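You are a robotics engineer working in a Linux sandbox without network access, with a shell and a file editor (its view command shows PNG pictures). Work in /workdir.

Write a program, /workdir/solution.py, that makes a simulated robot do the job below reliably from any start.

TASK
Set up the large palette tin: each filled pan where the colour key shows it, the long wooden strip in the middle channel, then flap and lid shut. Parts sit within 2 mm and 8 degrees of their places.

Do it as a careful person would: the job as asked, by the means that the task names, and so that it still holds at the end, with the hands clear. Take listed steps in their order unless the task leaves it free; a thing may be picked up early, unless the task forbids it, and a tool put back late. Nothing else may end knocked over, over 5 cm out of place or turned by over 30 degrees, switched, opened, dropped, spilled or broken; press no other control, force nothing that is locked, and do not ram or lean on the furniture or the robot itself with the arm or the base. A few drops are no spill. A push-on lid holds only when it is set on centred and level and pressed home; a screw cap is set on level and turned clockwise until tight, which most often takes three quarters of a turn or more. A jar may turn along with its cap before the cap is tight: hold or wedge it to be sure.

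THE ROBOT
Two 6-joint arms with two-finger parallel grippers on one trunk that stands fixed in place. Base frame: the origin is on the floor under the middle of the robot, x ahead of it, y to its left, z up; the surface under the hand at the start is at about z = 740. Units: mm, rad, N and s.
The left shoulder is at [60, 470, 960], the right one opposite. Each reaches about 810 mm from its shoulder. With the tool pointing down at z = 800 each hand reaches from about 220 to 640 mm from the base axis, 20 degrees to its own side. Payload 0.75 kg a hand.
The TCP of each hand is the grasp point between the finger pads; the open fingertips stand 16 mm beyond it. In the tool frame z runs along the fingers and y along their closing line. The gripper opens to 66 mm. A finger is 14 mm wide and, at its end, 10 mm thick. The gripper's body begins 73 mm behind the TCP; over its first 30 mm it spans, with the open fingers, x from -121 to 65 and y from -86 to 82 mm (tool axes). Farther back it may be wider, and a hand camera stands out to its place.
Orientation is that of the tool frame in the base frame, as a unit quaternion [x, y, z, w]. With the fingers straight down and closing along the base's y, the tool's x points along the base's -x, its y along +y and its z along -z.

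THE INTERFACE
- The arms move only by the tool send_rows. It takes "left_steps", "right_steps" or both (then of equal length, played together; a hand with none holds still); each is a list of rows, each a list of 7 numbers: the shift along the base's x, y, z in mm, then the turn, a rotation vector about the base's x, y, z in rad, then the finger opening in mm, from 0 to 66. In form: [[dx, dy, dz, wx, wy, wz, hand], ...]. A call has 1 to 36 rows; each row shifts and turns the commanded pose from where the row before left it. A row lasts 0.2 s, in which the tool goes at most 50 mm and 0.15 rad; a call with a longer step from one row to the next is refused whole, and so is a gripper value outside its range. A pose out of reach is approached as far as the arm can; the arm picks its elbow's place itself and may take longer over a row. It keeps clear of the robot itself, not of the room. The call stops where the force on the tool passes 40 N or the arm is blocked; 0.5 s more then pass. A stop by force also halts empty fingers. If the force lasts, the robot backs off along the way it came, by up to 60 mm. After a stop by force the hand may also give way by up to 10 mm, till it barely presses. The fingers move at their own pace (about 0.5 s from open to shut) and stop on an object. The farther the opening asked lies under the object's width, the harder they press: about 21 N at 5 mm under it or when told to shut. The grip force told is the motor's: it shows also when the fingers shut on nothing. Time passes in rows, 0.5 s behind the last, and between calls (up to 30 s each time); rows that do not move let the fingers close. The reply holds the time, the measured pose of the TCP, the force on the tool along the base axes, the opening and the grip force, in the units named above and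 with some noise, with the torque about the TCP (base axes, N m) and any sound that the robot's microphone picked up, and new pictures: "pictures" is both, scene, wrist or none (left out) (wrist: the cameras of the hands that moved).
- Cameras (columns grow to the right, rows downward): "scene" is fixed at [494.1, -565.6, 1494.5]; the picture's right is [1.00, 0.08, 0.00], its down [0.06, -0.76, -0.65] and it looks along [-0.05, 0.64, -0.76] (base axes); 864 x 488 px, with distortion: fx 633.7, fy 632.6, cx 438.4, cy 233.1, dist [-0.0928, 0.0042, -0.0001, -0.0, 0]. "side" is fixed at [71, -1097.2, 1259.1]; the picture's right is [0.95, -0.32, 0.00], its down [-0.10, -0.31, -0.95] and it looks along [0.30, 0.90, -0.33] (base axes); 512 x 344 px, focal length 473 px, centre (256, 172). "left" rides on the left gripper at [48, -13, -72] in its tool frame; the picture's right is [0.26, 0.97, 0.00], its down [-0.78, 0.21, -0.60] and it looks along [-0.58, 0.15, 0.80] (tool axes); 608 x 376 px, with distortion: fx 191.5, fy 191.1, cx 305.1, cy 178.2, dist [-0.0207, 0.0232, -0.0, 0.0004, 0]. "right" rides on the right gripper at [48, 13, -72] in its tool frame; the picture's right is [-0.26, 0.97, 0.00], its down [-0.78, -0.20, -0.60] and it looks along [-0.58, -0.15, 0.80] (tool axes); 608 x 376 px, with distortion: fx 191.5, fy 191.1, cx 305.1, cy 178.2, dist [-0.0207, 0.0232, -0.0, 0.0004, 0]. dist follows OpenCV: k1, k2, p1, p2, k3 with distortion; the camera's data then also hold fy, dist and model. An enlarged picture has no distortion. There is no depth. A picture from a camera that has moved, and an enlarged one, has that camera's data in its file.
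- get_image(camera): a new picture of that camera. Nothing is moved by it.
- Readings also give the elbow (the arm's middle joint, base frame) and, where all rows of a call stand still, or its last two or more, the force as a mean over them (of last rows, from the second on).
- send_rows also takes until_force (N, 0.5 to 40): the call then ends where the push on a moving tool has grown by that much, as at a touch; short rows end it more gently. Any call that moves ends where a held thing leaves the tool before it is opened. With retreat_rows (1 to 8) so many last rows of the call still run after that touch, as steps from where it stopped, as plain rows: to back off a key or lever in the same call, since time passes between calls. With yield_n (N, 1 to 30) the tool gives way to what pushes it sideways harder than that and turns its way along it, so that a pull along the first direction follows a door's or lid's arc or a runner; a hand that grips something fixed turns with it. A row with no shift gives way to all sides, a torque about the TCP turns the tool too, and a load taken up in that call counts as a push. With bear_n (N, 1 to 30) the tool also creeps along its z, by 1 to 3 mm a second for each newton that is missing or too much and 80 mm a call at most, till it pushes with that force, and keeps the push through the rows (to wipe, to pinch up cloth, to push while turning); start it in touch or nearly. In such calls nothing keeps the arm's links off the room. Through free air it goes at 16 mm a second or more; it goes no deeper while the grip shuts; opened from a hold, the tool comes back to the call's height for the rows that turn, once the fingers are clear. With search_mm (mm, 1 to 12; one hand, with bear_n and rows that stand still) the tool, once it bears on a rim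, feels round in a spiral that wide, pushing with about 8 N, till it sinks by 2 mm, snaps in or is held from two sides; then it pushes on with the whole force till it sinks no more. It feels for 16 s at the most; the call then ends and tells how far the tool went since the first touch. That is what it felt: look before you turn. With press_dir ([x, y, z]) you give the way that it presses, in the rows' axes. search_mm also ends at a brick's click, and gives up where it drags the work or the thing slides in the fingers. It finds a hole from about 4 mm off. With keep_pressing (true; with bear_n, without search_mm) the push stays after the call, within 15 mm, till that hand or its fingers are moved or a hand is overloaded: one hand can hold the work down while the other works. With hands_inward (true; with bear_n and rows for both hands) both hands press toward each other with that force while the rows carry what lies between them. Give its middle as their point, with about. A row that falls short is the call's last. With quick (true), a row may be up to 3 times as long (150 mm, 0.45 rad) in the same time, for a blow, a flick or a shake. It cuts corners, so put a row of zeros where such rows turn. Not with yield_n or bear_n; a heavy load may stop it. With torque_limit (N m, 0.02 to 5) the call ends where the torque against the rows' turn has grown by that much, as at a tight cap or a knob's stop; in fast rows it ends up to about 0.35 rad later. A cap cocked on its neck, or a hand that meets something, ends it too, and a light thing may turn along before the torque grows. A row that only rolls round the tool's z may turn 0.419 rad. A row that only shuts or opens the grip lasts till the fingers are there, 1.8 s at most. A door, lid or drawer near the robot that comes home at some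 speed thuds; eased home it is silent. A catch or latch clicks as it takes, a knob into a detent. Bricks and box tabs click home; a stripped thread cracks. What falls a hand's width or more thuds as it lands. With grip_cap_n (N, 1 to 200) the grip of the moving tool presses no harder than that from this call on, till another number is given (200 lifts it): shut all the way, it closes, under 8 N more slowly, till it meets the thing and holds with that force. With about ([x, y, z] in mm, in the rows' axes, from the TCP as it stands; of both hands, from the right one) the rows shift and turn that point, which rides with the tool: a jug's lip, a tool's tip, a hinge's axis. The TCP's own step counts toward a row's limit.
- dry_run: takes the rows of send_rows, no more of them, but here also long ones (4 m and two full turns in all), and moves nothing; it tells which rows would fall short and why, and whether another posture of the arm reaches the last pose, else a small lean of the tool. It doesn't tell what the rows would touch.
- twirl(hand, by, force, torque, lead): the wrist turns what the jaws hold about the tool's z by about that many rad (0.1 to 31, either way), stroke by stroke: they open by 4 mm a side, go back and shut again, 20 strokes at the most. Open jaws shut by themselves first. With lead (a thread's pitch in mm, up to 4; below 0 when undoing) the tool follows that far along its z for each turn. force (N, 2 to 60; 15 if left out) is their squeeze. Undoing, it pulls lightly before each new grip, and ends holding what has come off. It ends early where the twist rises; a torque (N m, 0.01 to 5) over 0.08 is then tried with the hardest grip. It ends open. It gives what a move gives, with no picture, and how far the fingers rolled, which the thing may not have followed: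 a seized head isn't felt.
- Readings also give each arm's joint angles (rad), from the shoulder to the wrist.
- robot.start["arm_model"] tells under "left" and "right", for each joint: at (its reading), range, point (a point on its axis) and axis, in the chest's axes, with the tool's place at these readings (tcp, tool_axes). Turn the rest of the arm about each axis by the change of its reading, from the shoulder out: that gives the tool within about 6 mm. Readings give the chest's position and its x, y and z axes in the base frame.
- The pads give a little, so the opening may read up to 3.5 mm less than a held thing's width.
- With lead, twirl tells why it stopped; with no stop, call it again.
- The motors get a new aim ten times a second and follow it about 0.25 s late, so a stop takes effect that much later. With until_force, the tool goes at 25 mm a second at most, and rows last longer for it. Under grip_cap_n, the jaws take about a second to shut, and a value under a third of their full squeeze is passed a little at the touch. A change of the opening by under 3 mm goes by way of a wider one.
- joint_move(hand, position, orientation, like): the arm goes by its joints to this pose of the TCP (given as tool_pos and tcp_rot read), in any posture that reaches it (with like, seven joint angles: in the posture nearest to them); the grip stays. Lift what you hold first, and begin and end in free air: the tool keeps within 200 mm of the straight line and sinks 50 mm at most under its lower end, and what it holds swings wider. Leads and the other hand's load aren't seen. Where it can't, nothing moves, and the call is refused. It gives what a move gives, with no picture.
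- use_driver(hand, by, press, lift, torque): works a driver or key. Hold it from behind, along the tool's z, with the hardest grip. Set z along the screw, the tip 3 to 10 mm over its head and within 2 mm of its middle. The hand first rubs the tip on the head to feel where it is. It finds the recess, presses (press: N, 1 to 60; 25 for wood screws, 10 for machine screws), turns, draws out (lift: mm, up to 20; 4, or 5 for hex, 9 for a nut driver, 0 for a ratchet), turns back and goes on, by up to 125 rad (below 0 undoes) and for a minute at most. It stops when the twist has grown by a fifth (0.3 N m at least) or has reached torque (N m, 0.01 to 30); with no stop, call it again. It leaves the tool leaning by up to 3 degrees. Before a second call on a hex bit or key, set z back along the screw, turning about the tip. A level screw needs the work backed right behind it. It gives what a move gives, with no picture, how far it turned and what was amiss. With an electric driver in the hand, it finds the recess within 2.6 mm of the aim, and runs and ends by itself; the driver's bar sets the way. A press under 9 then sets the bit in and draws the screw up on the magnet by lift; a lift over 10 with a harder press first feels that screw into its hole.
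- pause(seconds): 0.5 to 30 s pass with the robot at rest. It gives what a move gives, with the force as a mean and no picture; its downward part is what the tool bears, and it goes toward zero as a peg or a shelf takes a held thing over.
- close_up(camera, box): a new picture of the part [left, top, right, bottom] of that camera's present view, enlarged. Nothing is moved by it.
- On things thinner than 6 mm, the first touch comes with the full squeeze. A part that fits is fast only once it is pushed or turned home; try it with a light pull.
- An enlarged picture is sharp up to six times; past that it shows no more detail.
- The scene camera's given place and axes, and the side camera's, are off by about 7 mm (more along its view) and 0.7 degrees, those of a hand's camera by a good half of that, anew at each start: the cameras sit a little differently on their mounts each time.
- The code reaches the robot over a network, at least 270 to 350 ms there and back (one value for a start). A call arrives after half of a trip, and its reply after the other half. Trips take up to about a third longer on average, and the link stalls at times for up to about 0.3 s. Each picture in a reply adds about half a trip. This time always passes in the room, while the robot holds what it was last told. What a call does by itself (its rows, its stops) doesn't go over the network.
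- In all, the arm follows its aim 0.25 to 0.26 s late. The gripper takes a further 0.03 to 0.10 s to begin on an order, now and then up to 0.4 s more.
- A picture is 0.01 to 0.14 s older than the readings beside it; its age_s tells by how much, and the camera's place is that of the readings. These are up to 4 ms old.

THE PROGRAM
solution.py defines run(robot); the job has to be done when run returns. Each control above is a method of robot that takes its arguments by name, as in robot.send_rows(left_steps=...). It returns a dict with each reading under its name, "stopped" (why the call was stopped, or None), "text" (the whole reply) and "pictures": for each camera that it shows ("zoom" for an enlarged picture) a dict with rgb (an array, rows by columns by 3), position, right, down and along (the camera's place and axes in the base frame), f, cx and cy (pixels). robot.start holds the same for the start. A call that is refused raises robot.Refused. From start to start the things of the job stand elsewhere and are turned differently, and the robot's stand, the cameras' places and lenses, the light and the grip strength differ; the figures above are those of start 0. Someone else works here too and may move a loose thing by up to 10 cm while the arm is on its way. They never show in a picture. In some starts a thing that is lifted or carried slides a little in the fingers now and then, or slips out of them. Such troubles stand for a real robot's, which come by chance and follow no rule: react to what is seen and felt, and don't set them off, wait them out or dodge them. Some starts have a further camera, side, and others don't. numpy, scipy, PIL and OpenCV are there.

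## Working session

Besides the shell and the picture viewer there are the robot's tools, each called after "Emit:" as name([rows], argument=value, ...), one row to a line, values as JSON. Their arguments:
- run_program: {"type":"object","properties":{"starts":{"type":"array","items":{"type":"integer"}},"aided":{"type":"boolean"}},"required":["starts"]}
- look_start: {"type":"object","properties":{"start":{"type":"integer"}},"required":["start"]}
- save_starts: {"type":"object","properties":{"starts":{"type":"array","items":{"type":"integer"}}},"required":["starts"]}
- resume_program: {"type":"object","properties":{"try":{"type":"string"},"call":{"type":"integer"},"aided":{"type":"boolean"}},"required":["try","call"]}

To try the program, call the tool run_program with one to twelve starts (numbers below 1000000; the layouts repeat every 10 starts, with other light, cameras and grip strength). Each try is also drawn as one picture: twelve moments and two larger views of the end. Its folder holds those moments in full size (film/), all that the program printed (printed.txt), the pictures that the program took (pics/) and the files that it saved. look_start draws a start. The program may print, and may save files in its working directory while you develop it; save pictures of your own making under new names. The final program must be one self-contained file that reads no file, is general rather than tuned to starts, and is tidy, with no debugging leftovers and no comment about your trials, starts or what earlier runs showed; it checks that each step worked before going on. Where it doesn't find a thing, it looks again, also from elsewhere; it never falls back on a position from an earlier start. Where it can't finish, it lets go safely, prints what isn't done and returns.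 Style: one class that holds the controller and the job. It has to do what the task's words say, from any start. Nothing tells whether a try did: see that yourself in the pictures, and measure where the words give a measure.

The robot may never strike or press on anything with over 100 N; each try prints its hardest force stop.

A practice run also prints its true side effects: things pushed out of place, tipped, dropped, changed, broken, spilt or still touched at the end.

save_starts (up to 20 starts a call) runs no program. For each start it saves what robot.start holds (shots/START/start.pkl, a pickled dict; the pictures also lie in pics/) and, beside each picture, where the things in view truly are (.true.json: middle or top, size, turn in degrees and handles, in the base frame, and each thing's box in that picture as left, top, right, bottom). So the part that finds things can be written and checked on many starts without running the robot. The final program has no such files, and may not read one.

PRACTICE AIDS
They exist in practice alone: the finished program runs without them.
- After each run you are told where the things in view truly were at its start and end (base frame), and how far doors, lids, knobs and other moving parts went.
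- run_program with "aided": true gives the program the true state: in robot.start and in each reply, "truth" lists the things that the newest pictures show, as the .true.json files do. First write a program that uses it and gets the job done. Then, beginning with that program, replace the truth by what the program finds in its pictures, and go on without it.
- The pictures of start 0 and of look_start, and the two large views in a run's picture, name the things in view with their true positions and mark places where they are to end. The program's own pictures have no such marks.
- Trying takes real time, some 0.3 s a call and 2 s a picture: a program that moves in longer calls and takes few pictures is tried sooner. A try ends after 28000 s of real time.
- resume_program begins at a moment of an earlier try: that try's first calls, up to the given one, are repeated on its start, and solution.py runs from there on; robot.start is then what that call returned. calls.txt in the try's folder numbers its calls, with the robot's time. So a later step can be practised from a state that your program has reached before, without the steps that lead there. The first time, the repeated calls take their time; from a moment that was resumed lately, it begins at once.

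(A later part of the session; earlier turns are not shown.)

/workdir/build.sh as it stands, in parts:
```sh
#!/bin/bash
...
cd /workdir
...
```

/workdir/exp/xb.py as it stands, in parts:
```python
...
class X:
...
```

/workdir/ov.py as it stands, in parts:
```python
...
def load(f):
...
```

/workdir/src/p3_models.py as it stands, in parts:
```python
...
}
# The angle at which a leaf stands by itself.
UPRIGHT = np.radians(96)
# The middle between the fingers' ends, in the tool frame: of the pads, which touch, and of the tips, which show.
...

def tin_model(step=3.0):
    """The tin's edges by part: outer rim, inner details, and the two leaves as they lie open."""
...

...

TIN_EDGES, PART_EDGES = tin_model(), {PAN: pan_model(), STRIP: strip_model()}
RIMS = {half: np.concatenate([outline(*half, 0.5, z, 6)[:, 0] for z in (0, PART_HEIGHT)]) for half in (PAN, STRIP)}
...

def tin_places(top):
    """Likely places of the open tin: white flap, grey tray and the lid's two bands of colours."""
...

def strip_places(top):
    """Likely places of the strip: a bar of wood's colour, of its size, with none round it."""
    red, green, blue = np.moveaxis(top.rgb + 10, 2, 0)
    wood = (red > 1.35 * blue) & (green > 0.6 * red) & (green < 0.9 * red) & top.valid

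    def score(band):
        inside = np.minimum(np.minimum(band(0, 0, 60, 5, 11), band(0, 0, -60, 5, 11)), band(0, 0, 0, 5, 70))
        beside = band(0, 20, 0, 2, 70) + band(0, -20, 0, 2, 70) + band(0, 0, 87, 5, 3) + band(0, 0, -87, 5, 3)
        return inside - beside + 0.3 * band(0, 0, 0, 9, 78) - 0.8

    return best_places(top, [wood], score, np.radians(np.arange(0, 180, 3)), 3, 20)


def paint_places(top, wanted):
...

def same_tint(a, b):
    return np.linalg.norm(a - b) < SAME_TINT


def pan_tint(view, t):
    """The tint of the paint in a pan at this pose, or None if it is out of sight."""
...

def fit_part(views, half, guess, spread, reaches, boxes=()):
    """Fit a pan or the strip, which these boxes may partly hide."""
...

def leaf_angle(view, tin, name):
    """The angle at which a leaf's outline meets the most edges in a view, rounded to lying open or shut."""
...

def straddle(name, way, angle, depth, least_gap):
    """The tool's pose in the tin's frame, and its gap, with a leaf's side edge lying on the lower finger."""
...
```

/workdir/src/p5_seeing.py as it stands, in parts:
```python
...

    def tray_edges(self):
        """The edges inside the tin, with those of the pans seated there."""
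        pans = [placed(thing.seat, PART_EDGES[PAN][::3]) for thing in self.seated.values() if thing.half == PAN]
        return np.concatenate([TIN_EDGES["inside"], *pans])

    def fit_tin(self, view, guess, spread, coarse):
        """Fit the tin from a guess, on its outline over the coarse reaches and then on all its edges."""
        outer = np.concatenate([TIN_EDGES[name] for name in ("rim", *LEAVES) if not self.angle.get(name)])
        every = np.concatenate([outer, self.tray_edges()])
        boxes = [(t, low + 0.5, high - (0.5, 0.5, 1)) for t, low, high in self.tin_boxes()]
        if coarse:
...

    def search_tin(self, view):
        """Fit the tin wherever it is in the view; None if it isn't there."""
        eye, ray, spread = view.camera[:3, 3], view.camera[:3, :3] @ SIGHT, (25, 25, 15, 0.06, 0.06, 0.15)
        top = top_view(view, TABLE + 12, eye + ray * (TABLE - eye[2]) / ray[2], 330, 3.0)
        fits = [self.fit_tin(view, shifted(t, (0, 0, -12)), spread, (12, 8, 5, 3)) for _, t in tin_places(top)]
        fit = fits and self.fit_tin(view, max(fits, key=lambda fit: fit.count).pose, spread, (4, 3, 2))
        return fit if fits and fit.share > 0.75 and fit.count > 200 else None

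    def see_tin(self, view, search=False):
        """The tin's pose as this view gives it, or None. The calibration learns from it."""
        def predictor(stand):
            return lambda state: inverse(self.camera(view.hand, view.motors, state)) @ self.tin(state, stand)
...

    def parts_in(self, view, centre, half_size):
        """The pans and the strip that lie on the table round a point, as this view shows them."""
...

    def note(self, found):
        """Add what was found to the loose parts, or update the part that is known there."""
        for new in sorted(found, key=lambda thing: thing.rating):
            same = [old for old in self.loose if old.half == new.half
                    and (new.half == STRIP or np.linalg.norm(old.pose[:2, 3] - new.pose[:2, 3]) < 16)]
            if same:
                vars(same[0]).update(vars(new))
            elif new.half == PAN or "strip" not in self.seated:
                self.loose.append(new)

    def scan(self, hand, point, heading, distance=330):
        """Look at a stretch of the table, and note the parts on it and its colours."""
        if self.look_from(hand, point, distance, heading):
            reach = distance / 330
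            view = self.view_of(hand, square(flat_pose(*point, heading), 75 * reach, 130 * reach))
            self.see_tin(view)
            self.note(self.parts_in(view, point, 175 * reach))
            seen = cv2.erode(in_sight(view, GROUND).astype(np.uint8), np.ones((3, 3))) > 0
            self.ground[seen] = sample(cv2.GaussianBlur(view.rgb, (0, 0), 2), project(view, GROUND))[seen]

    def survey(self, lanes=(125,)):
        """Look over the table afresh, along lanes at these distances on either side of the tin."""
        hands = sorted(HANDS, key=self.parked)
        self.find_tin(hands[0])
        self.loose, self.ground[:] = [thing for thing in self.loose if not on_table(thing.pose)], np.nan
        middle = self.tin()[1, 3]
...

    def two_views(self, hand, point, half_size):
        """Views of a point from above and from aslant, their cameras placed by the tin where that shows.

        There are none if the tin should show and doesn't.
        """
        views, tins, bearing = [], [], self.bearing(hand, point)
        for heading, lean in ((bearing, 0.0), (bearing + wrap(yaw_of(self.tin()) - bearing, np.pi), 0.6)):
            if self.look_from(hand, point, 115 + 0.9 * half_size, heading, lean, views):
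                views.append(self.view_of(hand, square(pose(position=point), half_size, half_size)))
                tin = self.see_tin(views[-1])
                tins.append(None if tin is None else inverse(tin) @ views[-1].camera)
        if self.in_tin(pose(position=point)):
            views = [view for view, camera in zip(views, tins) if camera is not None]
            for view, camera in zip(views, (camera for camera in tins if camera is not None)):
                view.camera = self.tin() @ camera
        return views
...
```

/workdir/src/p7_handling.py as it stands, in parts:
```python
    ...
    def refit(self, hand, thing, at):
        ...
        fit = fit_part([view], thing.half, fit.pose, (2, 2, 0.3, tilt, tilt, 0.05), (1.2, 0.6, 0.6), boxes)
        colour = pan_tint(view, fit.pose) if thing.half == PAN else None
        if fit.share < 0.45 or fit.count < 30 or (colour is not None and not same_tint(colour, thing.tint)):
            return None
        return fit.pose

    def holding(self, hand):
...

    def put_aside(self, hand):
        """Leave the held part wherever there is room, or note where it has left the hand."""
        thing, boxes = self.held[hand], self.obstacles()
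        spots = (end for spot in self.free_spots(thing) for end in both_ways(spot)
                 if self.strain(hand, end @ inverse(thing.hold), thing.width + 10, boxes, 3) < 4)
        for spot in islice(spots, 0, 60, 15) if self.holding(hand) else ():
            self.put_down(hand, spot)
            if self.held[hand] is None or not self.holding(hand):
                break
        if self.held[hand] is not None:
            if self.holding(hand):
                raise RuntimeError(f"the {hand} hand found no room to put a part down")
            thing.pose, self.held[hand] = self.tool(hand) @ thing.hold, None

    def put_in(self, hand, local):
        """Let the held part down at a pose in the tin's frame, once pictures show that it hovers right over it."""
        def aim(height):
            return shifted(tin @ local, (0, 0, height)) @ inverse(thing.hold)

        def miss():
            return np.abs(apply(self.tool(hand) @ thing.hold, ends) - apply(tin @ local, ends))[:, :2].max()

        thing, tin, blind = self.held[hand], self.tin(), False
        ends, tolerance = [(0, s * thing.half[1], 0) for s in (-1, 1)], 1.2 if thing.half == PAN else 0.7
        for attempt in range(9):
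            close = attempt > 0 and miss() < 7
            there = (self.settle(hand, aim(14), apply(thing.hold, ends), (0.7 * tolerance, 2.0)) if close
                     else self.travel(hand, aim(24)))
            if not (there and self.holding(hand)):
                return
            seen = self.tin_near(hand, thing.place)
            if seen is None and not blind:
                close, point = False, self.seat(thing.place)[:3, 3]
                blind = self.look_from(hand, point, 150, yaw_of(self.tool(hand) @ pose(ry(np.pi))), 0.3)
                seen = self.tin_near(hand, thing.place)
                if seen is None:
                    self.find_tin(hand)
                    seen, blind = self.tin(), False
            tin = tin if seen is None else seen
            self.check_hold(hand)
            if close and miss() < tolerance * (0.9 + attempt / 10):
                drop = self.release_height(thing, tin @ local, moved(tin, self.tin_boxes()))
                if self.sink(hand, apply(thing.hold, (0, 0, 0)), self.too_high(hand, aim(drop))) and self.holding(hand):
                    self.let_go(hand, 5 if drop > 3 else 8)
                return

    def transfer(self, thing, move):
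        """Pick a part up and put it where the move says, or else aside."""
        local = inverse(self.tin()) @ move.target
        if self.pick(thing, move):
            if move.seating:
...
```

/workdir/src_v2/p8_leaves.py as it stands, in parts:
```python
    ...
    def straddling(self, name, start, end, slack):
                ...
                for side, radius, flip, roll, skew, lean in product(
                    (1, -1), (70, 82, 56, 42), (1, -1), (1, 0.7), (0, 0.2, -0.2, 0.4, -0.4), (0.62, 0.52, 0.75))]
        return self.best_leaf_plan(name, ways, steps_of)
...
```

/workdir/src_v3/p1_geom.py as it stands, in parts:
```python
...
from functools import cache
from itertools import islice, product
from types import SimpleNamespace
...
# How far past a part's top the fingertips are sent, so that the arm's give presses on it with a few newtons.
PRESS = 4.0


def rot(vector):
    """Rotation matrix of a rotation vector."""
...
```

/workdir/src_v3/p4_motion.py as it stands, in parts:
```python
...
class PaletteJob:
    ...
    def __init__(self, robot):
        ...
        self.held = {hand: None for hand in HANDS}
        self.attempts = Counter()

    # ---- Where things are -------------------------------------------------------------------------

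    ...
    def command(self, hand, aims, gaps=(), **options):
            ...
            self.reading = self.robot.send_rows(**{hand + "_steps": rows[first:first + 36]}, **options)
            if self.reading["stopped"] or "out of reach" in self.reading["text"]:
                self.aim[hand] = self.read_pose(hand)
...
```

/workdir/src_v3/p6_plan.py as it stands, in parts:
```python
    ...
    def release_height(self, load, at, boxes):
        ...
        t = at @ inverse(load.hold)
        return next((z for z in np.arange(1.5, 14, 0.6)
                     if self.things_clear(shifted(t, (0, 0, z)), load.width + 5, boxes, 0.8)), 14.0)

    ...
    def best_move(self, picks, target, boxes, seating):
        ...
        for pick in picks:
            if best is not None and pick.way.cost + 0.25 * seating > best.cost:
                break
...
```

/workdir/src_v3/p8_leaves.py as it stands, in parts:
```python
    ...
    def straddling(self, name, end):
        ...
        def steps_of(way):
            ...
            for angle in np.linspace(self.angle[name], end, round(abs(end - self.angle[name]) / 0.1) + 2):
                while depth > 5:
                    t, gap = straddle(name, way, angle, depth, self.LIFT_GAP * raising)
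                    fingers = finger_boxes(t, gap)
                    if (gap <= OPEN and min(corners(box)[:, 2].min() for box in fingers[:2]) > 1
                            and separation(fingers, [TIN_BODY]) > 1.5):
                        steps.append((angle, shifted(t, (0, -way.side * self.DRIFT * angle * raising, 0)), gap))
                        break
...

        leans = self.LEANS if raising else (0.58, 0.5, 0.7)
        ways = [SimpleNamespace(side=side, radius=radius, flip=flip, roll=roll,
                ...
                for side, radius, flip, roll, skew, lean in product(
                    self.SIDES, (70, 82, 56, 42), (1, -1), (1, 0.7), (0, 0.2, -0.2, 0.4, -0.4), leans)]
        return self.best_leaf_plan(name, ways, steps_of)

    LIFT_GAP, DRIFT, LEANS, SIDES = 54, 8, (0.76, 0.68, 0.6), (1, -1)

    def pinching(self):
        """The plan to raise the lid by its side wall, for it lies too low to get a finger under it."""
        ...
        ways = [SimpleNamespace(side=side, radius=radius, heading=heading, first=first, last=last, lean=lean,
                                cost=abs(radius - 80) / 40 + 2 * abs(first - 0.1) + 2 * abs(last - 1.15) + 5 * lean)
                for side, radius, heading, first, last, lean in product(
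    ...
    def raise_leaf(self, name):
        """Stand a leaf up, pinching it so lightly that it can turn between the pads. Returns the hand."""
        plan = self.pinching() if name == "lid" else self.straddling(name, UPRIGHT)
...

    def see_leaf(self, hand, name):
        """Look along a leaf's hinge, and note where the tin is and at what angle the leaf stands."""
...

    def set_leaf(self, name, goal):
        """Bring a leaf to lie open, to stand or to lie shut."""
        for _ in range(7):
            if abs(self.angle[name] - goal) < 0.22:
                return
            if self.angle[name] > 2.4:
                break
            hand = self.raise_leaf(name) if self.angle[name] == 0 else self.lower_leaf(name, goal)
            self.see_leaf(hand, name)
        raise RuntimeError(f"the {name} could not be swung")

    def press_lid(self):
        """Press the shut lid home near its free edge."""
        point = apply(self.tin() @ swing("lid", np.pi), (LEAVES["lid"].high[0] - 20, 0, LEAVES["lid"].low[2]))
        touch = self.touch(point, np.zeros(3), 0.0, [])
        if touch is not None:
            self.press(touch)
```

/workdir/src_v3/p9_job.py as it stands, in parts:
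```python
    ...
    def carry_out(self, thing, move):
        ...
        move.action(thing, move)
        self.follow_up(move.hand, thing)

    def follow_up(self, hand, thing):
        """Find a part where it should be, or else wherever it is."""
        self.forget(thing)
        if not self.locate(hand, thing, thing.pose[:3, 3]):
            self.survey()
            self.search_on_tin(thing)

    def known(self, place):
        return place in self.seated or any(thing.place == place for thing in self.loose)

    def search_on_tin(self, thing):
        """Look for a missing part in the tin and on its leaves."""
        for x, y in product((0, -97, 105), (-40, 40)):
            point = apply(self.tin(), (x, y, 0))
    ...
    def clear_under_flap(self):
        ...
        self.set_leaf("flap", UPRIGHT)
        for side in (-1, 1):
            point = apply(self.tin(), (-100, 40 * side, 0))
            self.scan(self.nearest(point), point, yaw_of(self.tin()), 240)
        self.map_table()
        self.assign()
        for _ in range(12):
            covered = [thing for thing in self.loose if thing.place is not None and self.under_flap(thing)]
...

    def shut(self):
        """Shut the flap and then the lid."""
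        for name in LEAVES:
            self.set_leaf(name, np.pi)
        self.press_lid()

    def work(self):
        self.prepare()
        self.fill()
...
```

```bash
cd /workdir && rm -rf src_v4 && cp -r src src_v4 && cat > e.py <<'EOF'
import re,sys
def sub(f,a,b):
    p='/workdir/src/'+[x for x in __import__('os').listdir('/workdir/src') if x.startswith(f)][0]; s=open(p).read()
    assert s.count(a)==1,(f,s.count(a),a[:60]); open(p,'w').write(s.replace(a,b))
def subdef(f,name,b):
    """replace a whole def (module level or method) by text b"""
    p='/workdir/src/'+[x for x in __import__('os').listdir('/workdir/src') if x.startswith(f)][0]; s=open(p).read()
    m=re.search(r'^( *)def '+name+r'\(.*?(?=^\s*\n(?:\1| {0,4}(?<! ))?(?=\S)|\Z)',s,re.S|re.M) if False else None
    L=s.split('\n'); i=[k for k,l in enumerate(L) if re.match(r'^( {4})?def '+name+r'\(',l)]; assert len(i)==1,(name,i); i=i[0]
    ind=len(L[i])-len(L[i].lstrip()); j=i+1
    while j<len(L) and (not L[j].strip() or len(L[j])-len(L[j].lstrip())>ind): j+=1
    while not L[j-1].strip(): j-=1
    new=b.strip('\n').split('\n') if b.strip() else []
    if not new:
        while j<len(L) and not L[j].strip(): j+=1
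    open(p,'w').write('\n'.join(L[:i]+new+L[j:]))
EOF
cat > /tmp/e1.py <<'EOF'
exec(open('/workdir/e.py').read())
subdef('p3','tin_model','''
def body_model(step=3.0):
    """The edges of the tin's two ends, outside."""
    edges = np.concatenate([faced(outline(51.85, 83, 8, 16, step), 1), faced(outline(51.95, 83.1, 8, 15.75, step), -1)])
    return edges[np.abs(edges[:, 2, 1]) > 0.6]


def tray_model(step=3.0):
    """The edges inside the tin: its walls, the lid's hinge, and the feet of the ribs round the places."""
    walls = np.concatenate([faced(flipped(outline(50.3, 81.4, 6.1, 14.85, step)), -1),
                            faced(flipped(outline(49.9, 81.05, 6.1, 15.05, step)), 1)])
    rows = [walls[walls[:, 2, 0] > -0.6]]
    for s in (-1, 1):
        for y in (np.arange(6) - 2.5) * 23.88:
            rows.append(segment((52.33 + s * 1.12, y - 4, 16.1), (52.33 + s * 1.12, y + 4, 16.1), (s, 0, 0), step))
            rows.append(segment((52, y + s * 6.18, 16.1), (52.6, y + s * 6.18, 16.1), (0, s, 0), step))
        for x, y, _ in (slot[:3, 3] for slot in SLOTS):
            rib, rail, channel = y + s * 9.61, x + s * 15.07, np.sign(x) * 7.6
            rows.append(segment((x - 13, rib, 2.45), (x + 13, rib, 2.45), (0, -s, 0), step, (0, -s, 0)))
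            rows.append(segment((rail, y - 8, 2.45), (rail, y + 8, 2.45), (-s, 0, 0), step, (-s, 0, 0)))
            if s * x > 0:
                rows.append(segment((channel, y - 8, 2.45), (channel, y + 8, 2.45), (-s, 0, 0), step, (-s, 0, 0)))
    return np.concatenate(rows)


def leaf_models(step=3.0):
    """The edges of the leaves that can be told as they lie flat, by name and angle."""
    flap, shut = outline(48, 78.6, 8.8, 17.1, step, -97), outline(48, 78.6, 8.8, 17.9, step, -1)
    flap = [flap[flap[:, 0, 0] < -58]]
    for start, end in ((-69, -60), (-30, 30), (60, 69)):
        flap.append(segment((-48.9, start, 17.1), (-48.9, end, 17.1), (-1, 0, 0), step))
    lid = np.concatenate([faced(outline(52.5, 83.1, 8.4, 15.9, step, 105.15), 1),
                          faced(outline(52.65, 83.3, 8.4, 15, step, 105.15), -1)])
    lid = [lid[lid[:, 0, 0] > 55]]
    for s, (x, y, z) in product((-1, 1), SWATCHES):
        lid.append(segment((x + s * 12.5, y - 7, z), (x + s * 12.5, y + 7, z), (s, 0, 0), 2 * step))
        lid.append(segment((x - 10, y + s * 8.76, z), (x + 10, y + s * 8.76, z), (0, s, 0), 2 * step))
    return {("flap", 0.0): np.concatenate(flap), ("flap", SHUT): shut[shut[:, 0, 0] > -40],
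            ("lid", 0.0): np.concatenate(lid)}
''')
sub('p3','''# The angle at which a leaf stands by itself.
UPRIGHT = np.radians(96)''','''# A leaf's angle is zero as it lies open; these are its angles standing by itself and lying shut.
UPRIGHT, SHUT = np.radians(96), np.pi''')
sub('p3','TIN_EDGES, PART_EDGES = tin_model(), {PAN: pan_model(), STRIP: strip_model()}',
 'BODY_EDGES, TRAY_EDGES, LEAF_EDGES = body_model(), tray_model(), leaf_models()\nPART_EDGES = {PAN: pan_model(), STRIP: strip_model()}')
subdef('p3','tin_places','''
def tin_places(top, angle, yaws):
    """Likely places of the tin with its leaves at these angles, by its white flap and the colours in its lid."""
    pale = np.log(top.rgb.min(axis=2) + 20)
    colour = (top.rgb.max(axis=2) - top.rgb.min(axis=2)) / (top.rgb.max(axis=2) + 20)

    def score(band):
        def mean(layer, *rectangle):
            return band(layer, *rectangle) / np.maximum(band(2, *rectangle), 0.05)

        rating, x = 0, {0.0: -97, SHUT: -1}.get(angle["flap"])
        if angle["lid"] == 0:
            paint = mean(1, 89, 0, 9, 60) + mean(1, 131, 0, 9, 60) - 2 * mean(1, 110, 0, 4, 60)
            rating = band(2, 110, 0, 30, 60) * (paint - mean(1, 110, 0, 4, 60))
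        if x is not None:
            flap = (x, 0, 42, 72)
            beside = [(x, 90, 42, 6), (x, -90, 42, 6), (x - 59, 0, 6, 72), (0, 94, 46, 6), (0, -94, 46, 6)]
            contrast = sum(band(2, *b) * (mean(0, *flap) - mean(0, *b) + mean(1, *b)) for b in beside) / 5
            step = np.minimum(mean(0, *flap) - mean(0, x + 54, 0, 4, 72), 0.15)
            rating = (band(2, *flap) > 0.3) * (rating + contrast + step - 3 * mean(1, *flap))
        return rating * (band(2, 0, 0, 46, 76) > 0.3)

    return best_places(top, [pale * top.valid, colour * top.valid, top.valid], score, yaws, 6, 10)
''')
subdef('p3','strip_places','''
def strip_places(top):
    """Likely places of the strip: a bar of wood's colour with none round it, partly out of sight if need be."""
    red, green, blue = np.moveaxis(top.rgb + 10, 2, 0)
    wood = (red > 1.35 * blue) & (green > 0.6 * red) & (green < 0.9 * red) & top.valid

    def score(band):
        inside = np.minimum.reduce([band(1, 0, y, 5, 11) for y in (-60, -30, 0, 30, 60)])
        beside = band(0, 20, 0, 2, 70) + band(0, -20, 0, 2, 70) + band(0, 0, 87, 5, 3) + band(0, 0, -87, 5, 3)
        return inside - 2 * beside + 0.6 * band(0, 0, 0, 9, 78) - 0.8

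    return best_places(top, [wood, wood | ~top.valid], score, np.radians(np.arange(0, 180, 3)), 3, 20)
''')
subdef('p3','leaf_angle','''
def share_met(view, t, edges):
    """The share of these edges that a view shows, with their object at a pose."""
    return fit_pose([view], lambda eye: showing(edges, eye), t, (0.5, 0.5, 0.5, 0.002, 0.002, 0.002), (1, 0.6)).share


def standing_angle(view, tin, name):
    """The angle at which the outline of a standing leaf meets the most edges in a view."""
    leaf = LEAVES[name]
    (near, _, _), (far, side, _) = leaf.low, leaf.high
    rim = np.concatenate([outline((far - near) / 2, side, 8.5, z, 4, (near + far) / 2)
                          for z in (leaf.low[2], leaf.high[2])])
    rim = rim[np.abs(rim[:, 0, 0] - leaf.hinge[0]) > 15]

    def score(angle):
        usable, _, _, slopes = edge_slopes(view, placed(tin @ swing(name, angle), rim), 2, "pale")
        met = np.minimum(np.abs(slopes).max(axis=1) / 0.06, 1)[usable].sum() / max(usable.sum(), 30)
        return met - 0.5 * (angle - np.pi / 2) ** 2

    return max(np.radians(np.arange(55, 126, 1.5)), key=score)
''')
subdef('p3','straddle','''
def straddle(name, way, angle, depth, least_gap, resting):
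    """The tool's pose in the tin's frame, and its gap, with a leaf's side edge between the open fingers.

    As resting goes from 0 to 1, the edge goes from midway between them to lying on the lower one.
    """
    leaf, turned = LEAVES[name], swing(name, angle)
    outward = leaf.side * swing(name, np.pi / 2 + way.roll * (angle - np.pi / 2))[:3, 0]
    along = way.flip * unit(outward - way.axis * (outward @ way.axis))
    axes = np.c_[along, np.cross(way.axis, along), way.axis]
    under, upper = (leaf.low[2], leaf.high[2])[::1 if angle < np.pi / 2 else -1]
    edge = apply(turned, (leaf.hinge[0] + leaf.side * way.radius, way.side * leaf.high[1], under))
    slab = np.stack(np.meshgrid(np.arange(-30, 31, 2), -way.side * np.arange(40), (0, upper - under)), axis=-1)
    x, y, z = (slab.reshape(-1, 3) @ turned[:3, :3].T @ axes).T
    upward = np.sign(axes[2, 1]) or 1
    between = upward * y[(z < depth) & (np.abs(x) < PAD_HALF_WIDTH + 0.3 * np.maximum(depth - z - 6, 0))]
    gap = max(least_gap, np.ptp(between) + 14)
    middle = between.min() + (resting * gap + (1 - resting) * np.ptp(between)) / 2
    return pose(axes, edge + axes @ ((0, upward * middle, depth) - FINGERTIP)), gap
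''')
# seeing
subdef('p5','tray_edges','''
    def tray_edges(self):
        """The edges inside the tin, with those of the pans seated there."""
        pans = [placed(thing.seat, PART_EDGES[PAN][::3]) for thing in self.seated.values() if thing.half == PAN]
        return np.concatenate([TRAY_EDGES, *pans])
''')
sub('p5','''        outer = np.concatenate([TIN_EDGES[name] for name in ("rim", *LEAVES) if not self.angle.get(name)])
        every = np.concatenate([outer, self.tray_edges()])
''','''        outer = np.concatenate([BODY_EDGES] + [LEAF_EDGES[leaf] for leaf in self.angle.items() if leaf in LEAF_EDGES])
        every = np.concatenate([outer, self.tray_edges()]) if self.angle["flap"] == 0 else outer
''')
subdef('p5','search_tin','''
    def search_tin(self, view):
        """Fit the tin wherever it is in the view; None if it isn't there."""
        eye, ray, spread = view.camera[:3, 3], view.camera[:3, :3] @ SIGHT, (25, 25, 15, 0.06, 0.06, 0.15)
        top = top_view(view, TABLE + 12, eye + ray * (TABLE - eye[2]) / ray[2], 330, 3.0)
        around, widest = (yaw_of(self.tin()), 84) if self.stands else (0, 180)
        places = tin_places(top, self.angle, around + np.radians(np.arange(-widest, widest, 6)))
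        fits = [self.fit_tin(view, shifted(t, (0, 0, -12)), spread, (12, 8, 5, 3)) for _, t in places]
        fit = fits and self.fit_tin(view, max(fits, key=lambda fit: fit.count).pose, spread, (4, 3, 2))
        return fit if fits and fit.share > 0.72 and fit.count > (100 if any(self.angle.values()) else 200) else None
''')
# plan / handling
sub('p6','''        return next((z for z in np.arange(1.5, 14, 0.6)
                     if self.things_clear(shifted(t, (0, 0, z)), load.width + 5, boxes, 0.8)), 14.0)''',
'''        return next((z for z in np.arange(0.6, 14, 0.6)
                     if self.things_clear(shifted(t, (0, 0, z)), load.width + 5, boxes, 0.8)), 14.0)''')
sub('p6','pick.way.cost + 0.25 * seating > best.cost','pick.way.cost + 0.1 * seating > best.cost')
sub('p7','''                drop = self.release_height(thing, tin @ local, moved(tin, self.tin_boxes()))
                if self.sink(hand, apply(thing.hold, (0, 0, 0)), self.too_high(hand, aim(drop))) and self.holding(hand):
                    self.let_go(hand, 5 if drop > 3 else 8)
''','''                drop = self.release_height(thing, tin @ local, moved(tin, self.tin_boxes() + [TIN_RIBS])) + SPARE
                if self.sink(hand, thing.hold[:3, 3], self.too_high(hand, aim(drop))) and self.holding(hand):
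                    self.let_go(hand, 5 if drop > 5 else 8)
''')
sub('p1','''PRESS = 4.0
''','''PRESS = 4.0
# The height that the fingers keep in reserve as they let a part go in the tin, lest they drag it along.
SPARE = 2.4
''')
EOF
python3 /tmp/e1.py && grep -n "def sink" -A10 src/p4_motion.py
```

```text
263:    def sink(self, hand, point, depth):
264-        """After settle, lower a point of the tool a short way, moving as few joints as can be."""
265-        t, origins, axes = arm_frames(self.shoulder[hand], self.motors(hand) + self.state[self.part(hand)[:6]])
266-        used = [1, 3, 4, 5]
267-        jacobian = np.c_[np.cross(axes, apply(t, point) - origins), 25 * axes][used].T
268-        change = np.zeros(6)
269-        change[used] = np.linalg.lstsq(jacobian, (0, 0, -depth, 0, 0, 0), rcond=None)[0]
270-        start, count = self.commanded(hand), max(2, round(depth / 2.5))
271-        return self.command(hand, [start + change * min(1, k / count) for k in range(1, count + 3)])
```

```bash
cd /workdir && cat > /tmp/e2.py <<'EOF'
exec(open('/workdir/e.py').read())
sub('p3','''    gap = max(least_gap, np.ptp(between) + 14)
''','''    gap = max(least_gap, 4 * np.ceil((np.ptp(between) + 12 + 22 * max(0, abs(angle - np.pi / 2) - 0.4)) / 4))
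''')
sub('p3','''    red, green, blue = np.moveaxis(top.rgb + 10, 2, 0)
    wood = (red > 1.35 * blue) & (green > 0.6 * red) & (green < 0.9 * red) & top.valid
''','''    wood = wooden(top.rgb) & top.valid
''')
sub('p3','''def strip_places(top):''','''def wooden(rgb):
    red, green, blue = np.moveaxis(rgb + 10, -1, 0)
    return (red > 1.3 * blue) & (green > 0.6 * red) & (green < 0.92 * red)


def strip_places(top):''')
sub('p3','''def same_tint(a, b):
    return np.linalg.norm(a - b) < SAME_TINT


''','')
sub('p3','''def fit_part(views''','''def resembles(view, fit, thing):
    """Whether a fit is clear enough to be this part, and of its colour as far as that shows."""
    if thing.half == STRIP:
        colour = colour_at(view, fit.pose @ pose(position=(0, 0, PART_HEIGHT)), 4, 60)
        return fit.share > 0.45 and (colour is None or wooden(colour))
    colour, white = pan_tint(view, fit.pose), thing.tint[0] - np.hypot(*thing.tint[1:]) > 46
    return fit.share > (0.45 if white else 0.62) and (colour is None or np.linalg.norm(colour - thing.tint) < SAME_TINT)


def fit_part(views''')
subdef('p5','parts_in','''
    def parts_in(self, view, half, centre, half_size):
        """The parts of a size that lie on the table round a point, as this view shows them."""
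        top, found = top_view(view, TABLE + PART_HEIGHT, centre, half_size, 0.7), []
        for rating, t in pan_places(top) if half == PAN else strip_places(top):
            if rating > 0.28 and not self.in_tin(t, 4):
                fit = fit_part([view], half, shifted(t, (0, 0, -PART_HEIGHT)), (3, 3, 1.5, 0.006, 0.006, 0.12),
                               (3, 3, 2), moved(self.tin(), self.tin_boxes()))
                colour = pan_tint(view, fit.pose) if half == PAN else 0
                if fit.share > 0.42 and colour is not None:
                    found.append(SimpleNamespace(pose=flat_pose(*fit.pose[:2, 3], TABLE, yaw_of(fit.pose)), half=half,
                                                 tint=colour, rating=rating, place="strip"))
        return found
''')
subdef('p5','note','''
    def note(self, found):
        """Add what was found to the loose parts, each part as it showed best."""
        for new in sorted(found, key=lambda thing: -thing.rating):
            if new.half == STRIP:
                again = self.known("strip")
            else:
                again = any(old.half == PAN and np.hypot(*(old.pose - new.pose)[:2, 3]) < 16 for old in self.loose)
            if not again:
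                self.loose.append(new)

    def known(self, place):
        return place in self.seated or any(thing.place == place for thing in self.loose)
''')
subdef('p9','known','')
subdef('p5','scan','''
    def scan(self, hand, point, heading, distance=330):
        """Look at a stretch of the table and note its colours. Returns the parts that show on it."""
        if not self.look_from(hand, point, distance, heading):
            return []
        reach = distance / 330
        view = self.view_of(hand, square(flat_pose(*point, heading), 75 * reach, 130 * reach))
        self.see_tin(view)
        pans = self.parts_in(view, PAN, point, 175 * reach)
        for box in moved(self.tin(), [TIN_BODY, *map(self.leaf_box, LEAVES)]):
            cover(view, corners(box), 0)
        seen = cv2.erode(in_sight(view, GROUND).astype(np.uint8), np.ones((3, 3))) > 0
        self.ground[seen] = sample(cv2.GaussianBlur(view.rgb, (0, 0), 2), project(view, GROUND))[seen]
        return pans + self.parts_in(view, STRIP, point, 240 * reach)
''')
subdef('p5','survey','''
    def survey(self, lanes=(115,)):
        """Look over the table afresh, along lanes at these distances on either side of the tin."""
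        hands = sorted(HANDS, key=self.parked)
        self.find_tin(hands[0])
        self.loose, self.ground[:] = [thing for thing in self.loose if not on_table(thing.pose)], np.nan
        tin, found = self.tin(), []
        for hand, lane, x in product(hands, lanes, (275, 385, 495, 605)):
            side = np.sign(self.shoulder[hand][1])
            found += self.scan(hand, np.array([x, tin[1, 3] + side * lane, TABLE]), -0.26 * side)
        for point in apply(tin, [(-100, -40, 0), (-100, 40, 0)]) if self.angle["flap"] else ():
            found += self.scan(self.nearest(point), point, yaw_of(tin), 240)
        self.note(found)
        self.map_table()
        self.assign()
''')
subdef('p5','two_views','''
    def two_views(self, hand, point, half_size):
        """Views of a point from above and from aslant. In the tin, only those that it shows in, and placed by it."""
        views, bearing, inside = [], self.bearing(hand, point), self.in_tin(pose(position=point))
        across = bearing + wrap(yaw_of(self.tin()) - bearing, np.pi)
        for heading, lean in ((bearing, 0.0), (across, 0.6), (bearing + 0.6, 0.3), (bearing - 0.6, 0.3)):
            if len(views) < 2 and self.look_from(hand, point, 115 + 0.9 * half_size, heading, lean, views):
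                view = self.view_of(hand, square(pose(position=point), half_size, half_size))
                view.tin = self.see_tin(view)
                if view.tin is not None or not inside:
                    views.append(view)
        for view in views if inside else ():
            view.camera = self.tin() @ inverse(view.tin) @ view.camera
        return views
''')
subdef('p5','locate','''
    def guesses(self, view, thing, point):
        """Poses from which to fit a part that lies round a point, maybe raised and tilted by what is under it."""
        eye, top = view.camera[:3, 3], top_view(view, point[2], point, 60 + thing.half[1], 1.0)
        if thing.half == PAN:
            taken = [self.seat(place) for place in self.seated] + [other.pose for other in self.loose]
            rims = [place for place in pan_places(top) if all(np.hypot(*(place[1] - t)[:2, 3]) > 6 for t in taken)]
            places, tilts = paint_places(top, thing.tint) + rims[:3], (0.25, 0.2)
        else:
            places, tilts = strip_places(top), (0.05, 0.2)
        for (_, t), z, tilt in product(places, (11, 16, 21, 27), ((0, 0), (1, 0), (-1, 0), (0, 1), (0, -1))):
            t = shifted(t, (eye - t[:3, 3]) * (TABLE + z - t[2, 3]) / (eye[2] - t[2, 3]))
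            yield t @ pose(rot(np.r_[np.multiply(tilt, tilts), 0])) @ pose(position=(0, 0, -PART_HEIGHT))

    def locate(self, hand, thing, point):
        """Find a part near a point, however it lies, and note it as seated or loose. Returns whether it showed."""
        def like_it(fit):
            return (resembles(views[0], fit, thing) and colour_at(views[0], shifted(fit.pose, 10 * UP), 7, 7) is not None
                    and separation([part_box(shifted(fit.pose, 3 * UP), thing.half)], boxes) > -4)

        point = np.array([*point[:2], TABLE + 14])
        views, boxes = self.two_views(hand, point, 45 + 0.6 * thing.half[1]), self.obstacles(without=thing)
        if not views:
            return False
        fits = [self.fit_seated(views, thing)]
        fits[0].score *= 1.15
        if fits[0].share < 0.85 or not like_it(fits[0]):
            fits += [fit_part(views, thing.half, guess, (3, 3, 3, 0.2, 0.2, 0.15), (3, 2, 1, 0.5), boxes)
                     for guess in self.guesses(views[0], thing, point)]
        fit = next(filter(like_it, sorted(fits, key=lambda fit: -fit.score)), None)
        if fit is None:
            return False
        thing.pose = fit.pose
        if not self.in_tin(fit.pose) and fit.pose[2, 3] < TABLE + 4 and fit.pose[2, 2] > 0.98:
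            thing.pose = flat_pose(*fit.pose[:2, 3], TABLE, yaw_of(fit.pose))
        if self.sits(thing):
            thing.seat = inverse(self.tin()) @ thing.pose
            self.seated[thing.place] = thing
        else:
            self.loose.append(thing)
        return True
''')
sub('p7','''        colour = pan_tint(view, fit.pose) if thing.half == PAN else None
        if fit.share < 0.45 or fit.count < 30 or (colour is not None and not same_tint(colour, thing.tint)):
            return None
        return fit.pose
''','''        return fit.pose if fit.count >= 30 and resembles(view, fit, thing) else None
''')
subdef('p7','put_aside','''
    def put_aside(self, hand):
        """Leave the held part wherever there is room, or note where it has left the hand."""
        thing, boxes = self.held[hand], self.obstacles()
        spots = (end for spot in self.free_spots(thing) for end in both_ways(spot)
                 if self.strain(hand, end @ inverse(thing.hold), thing.width + 10, boxes, 3) < 4)
        for spot in chain(islice(spots, 0, 60, 15), [thing.pose]) if self.holding(hand) else ():
            self.put_down(hand, spot)
            if self.held[hand] is None or not self.holding(hand):
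                break
        if self.held[hand] is not None:
            self.let_go(hand, 10)
''')
sub('p1','import islice, product','import chain, islice, product')
subdef('p7','put_in','''
    def put_in(self, hand, local):
        """Let the held part down at a pose in the tin's frame, once pictures show that it hovers right over it."""
        def aim(height):
            return shifted(tin @ local, (0, 0, height)) @ inverse(thing.hold)

        def miss():
            return np.abs(apply(self.tool(hand) @ thing.hold, ends) - apply(tin @ local, ends))[:, :2].max()

        def drop():
            return self.release_height(thing, local, self.tin_boxes() + [TIN_RIBS]) + SPARE

        thing, tin, blind = self.held[hand], self.tin(), False
        ends, tolerance = [(0, s * thing.half[1], 0) for s in (-1, 1)], 1.2 if thing.half == PAN else 0.7
        for attempt in range(9):
            close, hover = attempt > 0 and miss() < 7, max(14, drop() + 3)
            there = (self.settle(hand, aim(hover), apply(thing.hold, ends), (0.7 * tolerance, 2.0)) if close
                     else self.travel(hand, aim(hover + 10)))
            if not (there and self.holding(hand)):
                return
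            seen = self.tin_near(hand, thing.place)
            if seen is None and not blind:
                close, point = False, self.seat(thing.place)[:3, 3]
                blind = self.look_from(hand, point, 150, yaw_of(self.tool(hand) @ pose(ry(np.pi))), 0.3)
                seen = self.tin_near(hand, thing.place)
                if seen is None:
                    self.find_tin(hand)
                    seen, blind = self.tin(), False
            tin = tin if seen is None else seen
            self.check_hold(hand)
            if close and miss() < tolerance * (0.9 + attempt / 10):
                height = drop()
                if self.sink(hand, thing.hold[:3, 3], max(0, self.too_high(hand, aim(height)))) and self.holding(hand):
                    self.let_go(hand, 5 if height > 5 else 8)
                return
''')
subdef('p7','press','''
    def press(self, touch, depth=PRESS):
        """Press shut fingertips down and draw them along, as a touch says."""
        hand, first, last = touch.hand, shifted(touch.first, -depth * UP), shifted(touch.last, -depth * UP)
        self.gap[hand] = 0
        if self.travel(hand, over(touch.first)):
            if self.lower(hand, first, depth + 6, 2):
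                step = max(1.5, np.linalg.norm((last - first)[:3, 3]) / 12)
                self.follow(hand, [self.motors_for(hand, t) for t in self.line(hand, first, last, step)], 2)
            self.rise(hand, 50)
''')
# leaves
sub('p8','''                while depth > 5:
                    t, gap = straddle(name, way, angle, depth, self.LIFT_GAP * raising)
''','''                resting = 1 if raising else min(1, abs(angle - np.pi / 2) / 0.45)
                while depth > 5:
                    t, gap = straddle(name, way, angle, depth, 56 * raising, resting)
''')
sub('p8','self.DRIFT * angle','8 * angle')
sub('p8','self.LEANS if','(0.76, 0.68, 0.6) if')
sub('p8','self.SIDES, (70','(1, -1), (70')
sub('p8','''    LIFT_GAP, DRIFT, LEANS, SIDES = 54, 8, (0.76, 0.68, 0.6), (1, -1)

''','')
sub('p8','abs(radius - 80) / 40 + 2 * abs(first','abs(radius - 80) / 15 + 2 * abs(first')
sub('p8','"""Stand a leaf up, pinching it so lightly that it can turn between the pads. Returns the hand."""',
 '"""Stand a leaf up: the flap on a finger, the lid in a pinch so light that it can turn. Returns the hand."""')
subdef('p8','see_leaf','''
    def leaf_angle(self, view, tin, name):
        """A leaf's angle, as a view along its hinge shows it."""
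        if share_met(view, tin, LEAF_EDGES[name, 0.0]) > 0.45:
            return 0.0
        if name == "flap" and share_met(view, tin, LEAF_EDGES[name, SHUT]) > share_met(view, tin, self.tray_edges()):
            return SHUT
        return standing_angle(view, tin, name)

    def see_leaf(self, hand, name):
        """Note where the tin is and at what angle a leaf is. A lid that hides the flap from all sides is shut."""
        self.angle[name], tin = UPRIGHT, self.tin()
        middle = tin @ pose(position=(LEAVES[name].hinge[0], 0, 30))
        bearing = self.bearing(hand, middle[:3, 3])
        along = bearing + wrap(yaw_of(tin) + np.pi / 2 - bearing, np.pi)
        for distance, turn in ((310, 0), (380, 0.3), (380, -0.3)):
            if self.look_from(hand, middle[:3, 3] + 20 * rz(along)[:, 0], distance, along + turn, 0.35):
                view = self.view_of(hand, square(middle, 0.45 * distance, 0.35 * distance), margin=3)
                seen = self.see_tin(view, search=True)
                if seen is not None:
                    self.angle[name] = self.leaf_angle(view, seen, name)
                    return
        if name == "flap":
            raise RuntimeError("the flap could not be made out")
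        self.angle[name] = SHUT
''')
subdef('p8','set_leaf','''
    def set_leaf(self, name, goal):
        """Bring a leaf to lie open, to stand or to lie shut."""
        for _ in range(8):
            if abs(self.angle[name] - goal) < 0.4:
                return
            if self.angle[name] == SHUT:
                break
            hand = self.raise_leaf(name) if self.angle[name] == 0 else self.lower_leaf(name, goal)
            self.see_leaf(hand, name)
        raise RuntimeError(f"the {name} could not be swung")
''')
subdef('p8','press_lid','''
    def press_lid(self):
        """Press the shut lid home near its free edge, and harder as long as its catch hasn't been heard."""
        point = apply(self.tin() @ swing("lid", SHUT), (LEAVES["lid"].high[0] - 28, 0, LEAVES["lid"].low[2]))
        touch = self.touch(point, np.zeros(3), 0.0, [])
        for depth in (PRESS, 2 * PRESS, 3 * PRESS) if touch else ():
            self.press(touch, depth)
            if self.clicked:
                return
        raise RuntimeError("the lid's catch was not heard to take")
''')
sub('p4','''            if self.reading["stopped"] or''','''            self.clicked = self.clicked or "click" in self.reading["text"]
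            if self.reading["stopped"] or''')
sub('p4','''        self.attempts = Counter()
''','''        self.attempts = Counter()
        self.clicked = False
''')
subdef('p9','follow_up','''
    def follow_up(self, hand, thing):
        """Find a part where it should be, or else wherever it is."""
        self.forget(thing)
        local, inside = apply(inverse(self.tin()), thing.pose[:3, 3]), self.in_tin(thing.pose)
        found = self.locate(hand, thing, thing.pose[:3, 3])
        if inside and not found:
            self.find_tin(hand)
            found = self.locate(hand, thing, apply(self.tin(), local))
        if not found:
            self.survey()
            self.search_on_tin(thing)
''')
sub('p9','''        for side in (-1, 1):
            point = apply(self.tin(), (-100, 40 * side, 0))
            self.scan(self.nearest(point), point, yaw_of(self.tin()), 240)
        self.map_table()
        self.assign()
''','''        self.survey()
''')
subdef('p9','shut','''
    def shut(self):
        """Shut the flap and then the lid."""
        self.set_leaf("flap", SHUT)
        self.clicked = False
        self.set_leaf("lid", SHUT)
        self.press_lid()
''')
subdef('p9','work','''
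    def undone(self):
        """What is still to do, in words."""
        left = [f"pan {place + 1} of the key is not in its place" for place in range(len(SLOTS))
                if place not in self.seated]
        left += [] if "strip" in self.seated else ["the strip is not in its channel"]
        return left + [f"the {name} is not shut" for name in LEAVES if self.angle[name] != SHUT]

    def leave(self):
        """Set down what is held, and take both hands clear."""
        for hand in sorted(HANDS, key=self.parked):
            if self.held[hand] is not None:
                self.put_aside(hand)
            self.set_gap(hand, OPEN, grip_cap_n=200)
            self.park(hand)

    def work(self):
        """Do the job, or as much of it as can be done, and tell what is left."""
        for steps in ((self.prepare, self.fill, self.shut), (self.leave,)):
            try:
                for step in steps:
                    step()
            except (RuntimeError, self.robot.Refused) as trouble:
                print("Stopped:", trouble)
        print("Not done: " + "; ".join(self.undone()) if self.undone() else "The tin is filled and shut.")


def run(robot):
    PaletteJob(robot).work()
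''')
EOF
python3 /tmp/e2.py && ./build.sh && cat > t38.py <<'EOF'
exec(open('off.py').read())
# leaf classification on logged see_leaf views
import re,time
for r in ('024_start14','024_start18','023_start11','023_start12','023_start10'):
    job,L=openrun(r); by={l['n']:l for l in L}; txt=open(f'runs/{r}/dev.txt').read()
    for m in list(re.finditer(r'#(\d+)\]   see_leaf (\w+) (\d+)(?:\n.*shot.*\n.*TRUE \w+ (\S+))?',txt))[-11:]:
        n,name=int(m[1]),m[2]; l=by[n]; v=getview(job,l,3,own=True); job.doubt=np.diag(np.r_[ARM_DOUBT,ARM_DOUBT,np.tile((10,10,.03),job.stands)]**2)*.02
        job.angle[name]=UPRIGHT; job.angle['flap']=SHUT if name=='lid' and r!='024_start18' else job.angle['flap']; job.learn=lambda s:None
        F=[]; ft=job.fit_tin
        def spy(*a): f=PaletteJob.fit_tin(job,*a); F.append(f); return f
        job.fit_tin=spy; t0=time.time()
        s=job.search_tin(v); sf=F[-1] if F else None; F.clear()
        seen=job.see_tin(v); f=best_fit(F)
        out=f"{r[-2:]} #{n} {name} old {m[3]} true {m[4]} | fit {f.share:.2f} {f.count} search {s is not None} {sf and round(sf.share,2)} {sf and sf.count} {sf and np.abs(sf.pose-f.pose)[:2,3].max().round(1)}"
        if seen is not None:
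            seen=f.pose
            out+=f" open {share_met(v,seen,LEAF_EDGES[name,0.]):.2f} shut {share_met(v,seen,LEAF_EDGES['flap',SHUT]):.2f} tray {share_met(v,seen,job.tray_edges()):.2f} -> {np.degrees(job.leaf_angle(v,seen,name)):.0f}"
        print(out)
EOF
python3 t38.py
```

```text
2022 solution.py
14 #181 flap old 0 true None | fit 0.96 270 search True 0.96 270 0.1 open 1.00 shut 0.24 tray 1.00 -> 0
14 #195 flap old 86 true None | fit 0.96 275 search True 0.96 275 0.0 open 0.27 shut 0.25 tray 0.99 -> 85
14 #207 flap old 0 true None | fit 0.96 252 search False 0.66 141 41.8 open 1.00 shut 0.23 tray 0.96 -> 0
14 #222 flap old 87 true None | fit 0.96 261 search False 0.62 177 7.1 open 0.27 shut 0.22 tray 0.98 -> 86
14 #234 flap old 0 true None | fit 0.96 270 search True 0.96 270 0.0 open 1.00 shut 0.20 tray 1.00 -> 0
14 #248 flap old 84 true None | fit 0.93 261 search True 0.95 269 0.0 open 0.27 shut 0.26 tray 0.99 -> 84
14 #260 flap old 0 true None | fit 0.90 225 search False 0.6 162 7.1 open 0.76 shut 0.00 tray 0.91 -> 0
14 #275 flap old 84 true None | fit 0.90 234 search False 0.61 176 7.2 open 0.24 shut 0.00 tray 0.87 -> 84
14 #289 flap old 174 true None | fit 0.93 210 search True 0.93 210 0.2 open 0.01 shut 1.00 tray 0.38 -> 180
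14 #303 lid old 96 true None | fit 0.52 29 search False 0.36 63 35.1
14 #314 lid old 164 true None | fit 0.14 19 search False 0.23 41 85.7
18 #68 flap old 82 true None | fit 0.96 269 search True 0.96 269 0.0 open 0.38 shut 0.24 tray 0.99 -> 84
18 #80 flap old 0 true None | fit 1.00 134 search True 1.0 134 0.1 open 1.00 shut 0.00 tray 0.99 -> 0
18 #96 flap old 180 true None | fit 0.96 268 search True 0.96 268 0.0 open 0.37 shut 0.24 tray 0.99 -> 80
18 #111 lid old 80 true None | fit 0.66 73 search False 0.63 38 194.0 open 0.28 shut 0.56 tray 0.19 -> 74
18 #123 lid old 0 true None | fit 0.28 30 search False 0.41 28 263.8
18 #129 lid old 0 true None | fit 0.90 99 search False 0.39 43 258.0 open 0.57 shut 0.71 tray 1.00 -> 0
18 #144 lid old 92 true None | fit 0.96 77 search False 0.61 61 252.0 open 0.06 shut 0.72 tray 0.97 -> 91
18 #155 lid old 168 true None | fit 0.35 24 search False 0.59 51 137.8
11 #329 flap old 0 true None | fit 0.96 275 search True 0.96 275 0.1 open 1.00 shut 0.25 tray 0.82 -> 0
11 #344 flap old 0 true None | fit 0.96 267 search True 0.96 268 0.1 open 1.00 shut 0.25 tray 0.79 -> 0
11 #358 flap old 171 true None | fit 0.84 238 search True 0.75 176 19.1 open 0.58 shut 0.11 tray 0.68 -> 0
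12 #666 flap old 0 true None | fit 0.96 271 search False 0.62 138 22.3 open 1.00 shut 0.24 tray 0.72 -> 0
12 #680 flap old 0 true None | fit 0.96 258 search True 0.96 258 0.0 open 1.00 shut 0.26 tray 0.73 -> 0
12 #694 flap old 0 true None | fit 0.96 267 search False 0.64 141 23.1 open 1.00 shut 0.25 tray 0.74 -> 0
12 #709 flap old 0 true None | fit 0.96 258 search True 0.96 258 0.0 open 1.00 shut 0.27 tray 0.72 -> 0
12 #723 flap old 0 true None | fit 0.96 273 search False 0.65 147 41.5 open 1.00 shut 0.25 tray 0.72 -> 0
12 #738 flap old 0 true None | fit 0.96 254 search True 0.96 254 0.0 open 1.00 shut 0.00 tray 0.73 -> 0
12 #753 flap old 0 true None | fit 0.96 274 search False 0.63 143 23.0 open 1.00 shut 0.25 tray 0.74 -> 0
10 #412 flap old 0 true None | fit 0.96 276 search True 0.96 276 0.1 open 1.00 shut 0.06 tray 0.76 -> 0
10 #427 flap old 0 true None | fit 0.96 270 search True 0.96 270 0.1 open 0.99 shut 0.11 tray 0.74 -> 0
10 #442 flap old 0 true None | fit 0.96 269 search True 0.96 269 0.0 open 1.00 shut 0.07 tray 0.71 -> 0
10 #457 flap old 0 true None | fit 0.96 273 search False 0.56 160 6.7 open 0.99 shut 0.10 tray 0.71 -> 0
10 #471 flap old 0 true None | fit 0.96 274 search True 0.96 274 0.0 open 0.99 shut 0.08 tray 0.74 -> 0
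10 #486 flap old 0 true None | fit 0.96 266 search False 0.59 148 116.8 open 1.00 shut 0.15 tray 0.73 -> 0
10 #500 flap old 0 true None | fit 0.96 272 search False 0.57 146 117.5 open 1.00 shut 0.13 tray 0.76 -> 0
```

```bash
cd /workdir && cat > t39.py <<'EOF'
exec(open('off.py').read())
job,L=openrun('024_start14'); by={l['n']:l for l in L}; ims=[]
for n in (289,303):
    v=getview(job,by[n],3,own=True); job.angle={'flap':SHUT,'lid':0. if n==289 else UPRIGHT}
    t=job.tin()
    if n==289: t=best_fit(job.fit_tin(v,t@pose(position=(x,y,0)),(5,5,1,.005,.005,.05),(6,4)) for x in (0,9) for y in (0,-11)).pose
    else: t=flat_pose(428.2,-64,740,np.radians(-3))
    boxes=[(a,low+.5,high-(.5,.5,1)) for a,low,high in job.tin_boxes()]
    outer=np.concatenate([BODY_EDGES]+[LEAF_EDGES[l] for l in job.angle.items() if l in LEAF_EDGES])
    E=showing(outer,apply(inverse(t),v.camera[:3,3]),boxes); print(len(outer),len(E),apply(inverse(t),v.camera[:3,3]))
    ims.append(overlay(v,t,E,1.2))
    f=job.fit_tin(v,t,(5,5,1,.005,.005,.05),(6,4)); print(f.share,f.count,difference(f.pose,t))
tile(ims,2)
EOF
python3 t39.py
```

```text
623 436 [ -51.69 -128.17  294.23]
0.4930747922437673 178 [ 0.19  0.15 -0.54 -0.   -0.   -0.  ]
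241 115 [  54.87 -116.31  296.35]
0.5961538461538461 31 [ 1.89  1.03  0.09  0.    0.   -0.02]
```

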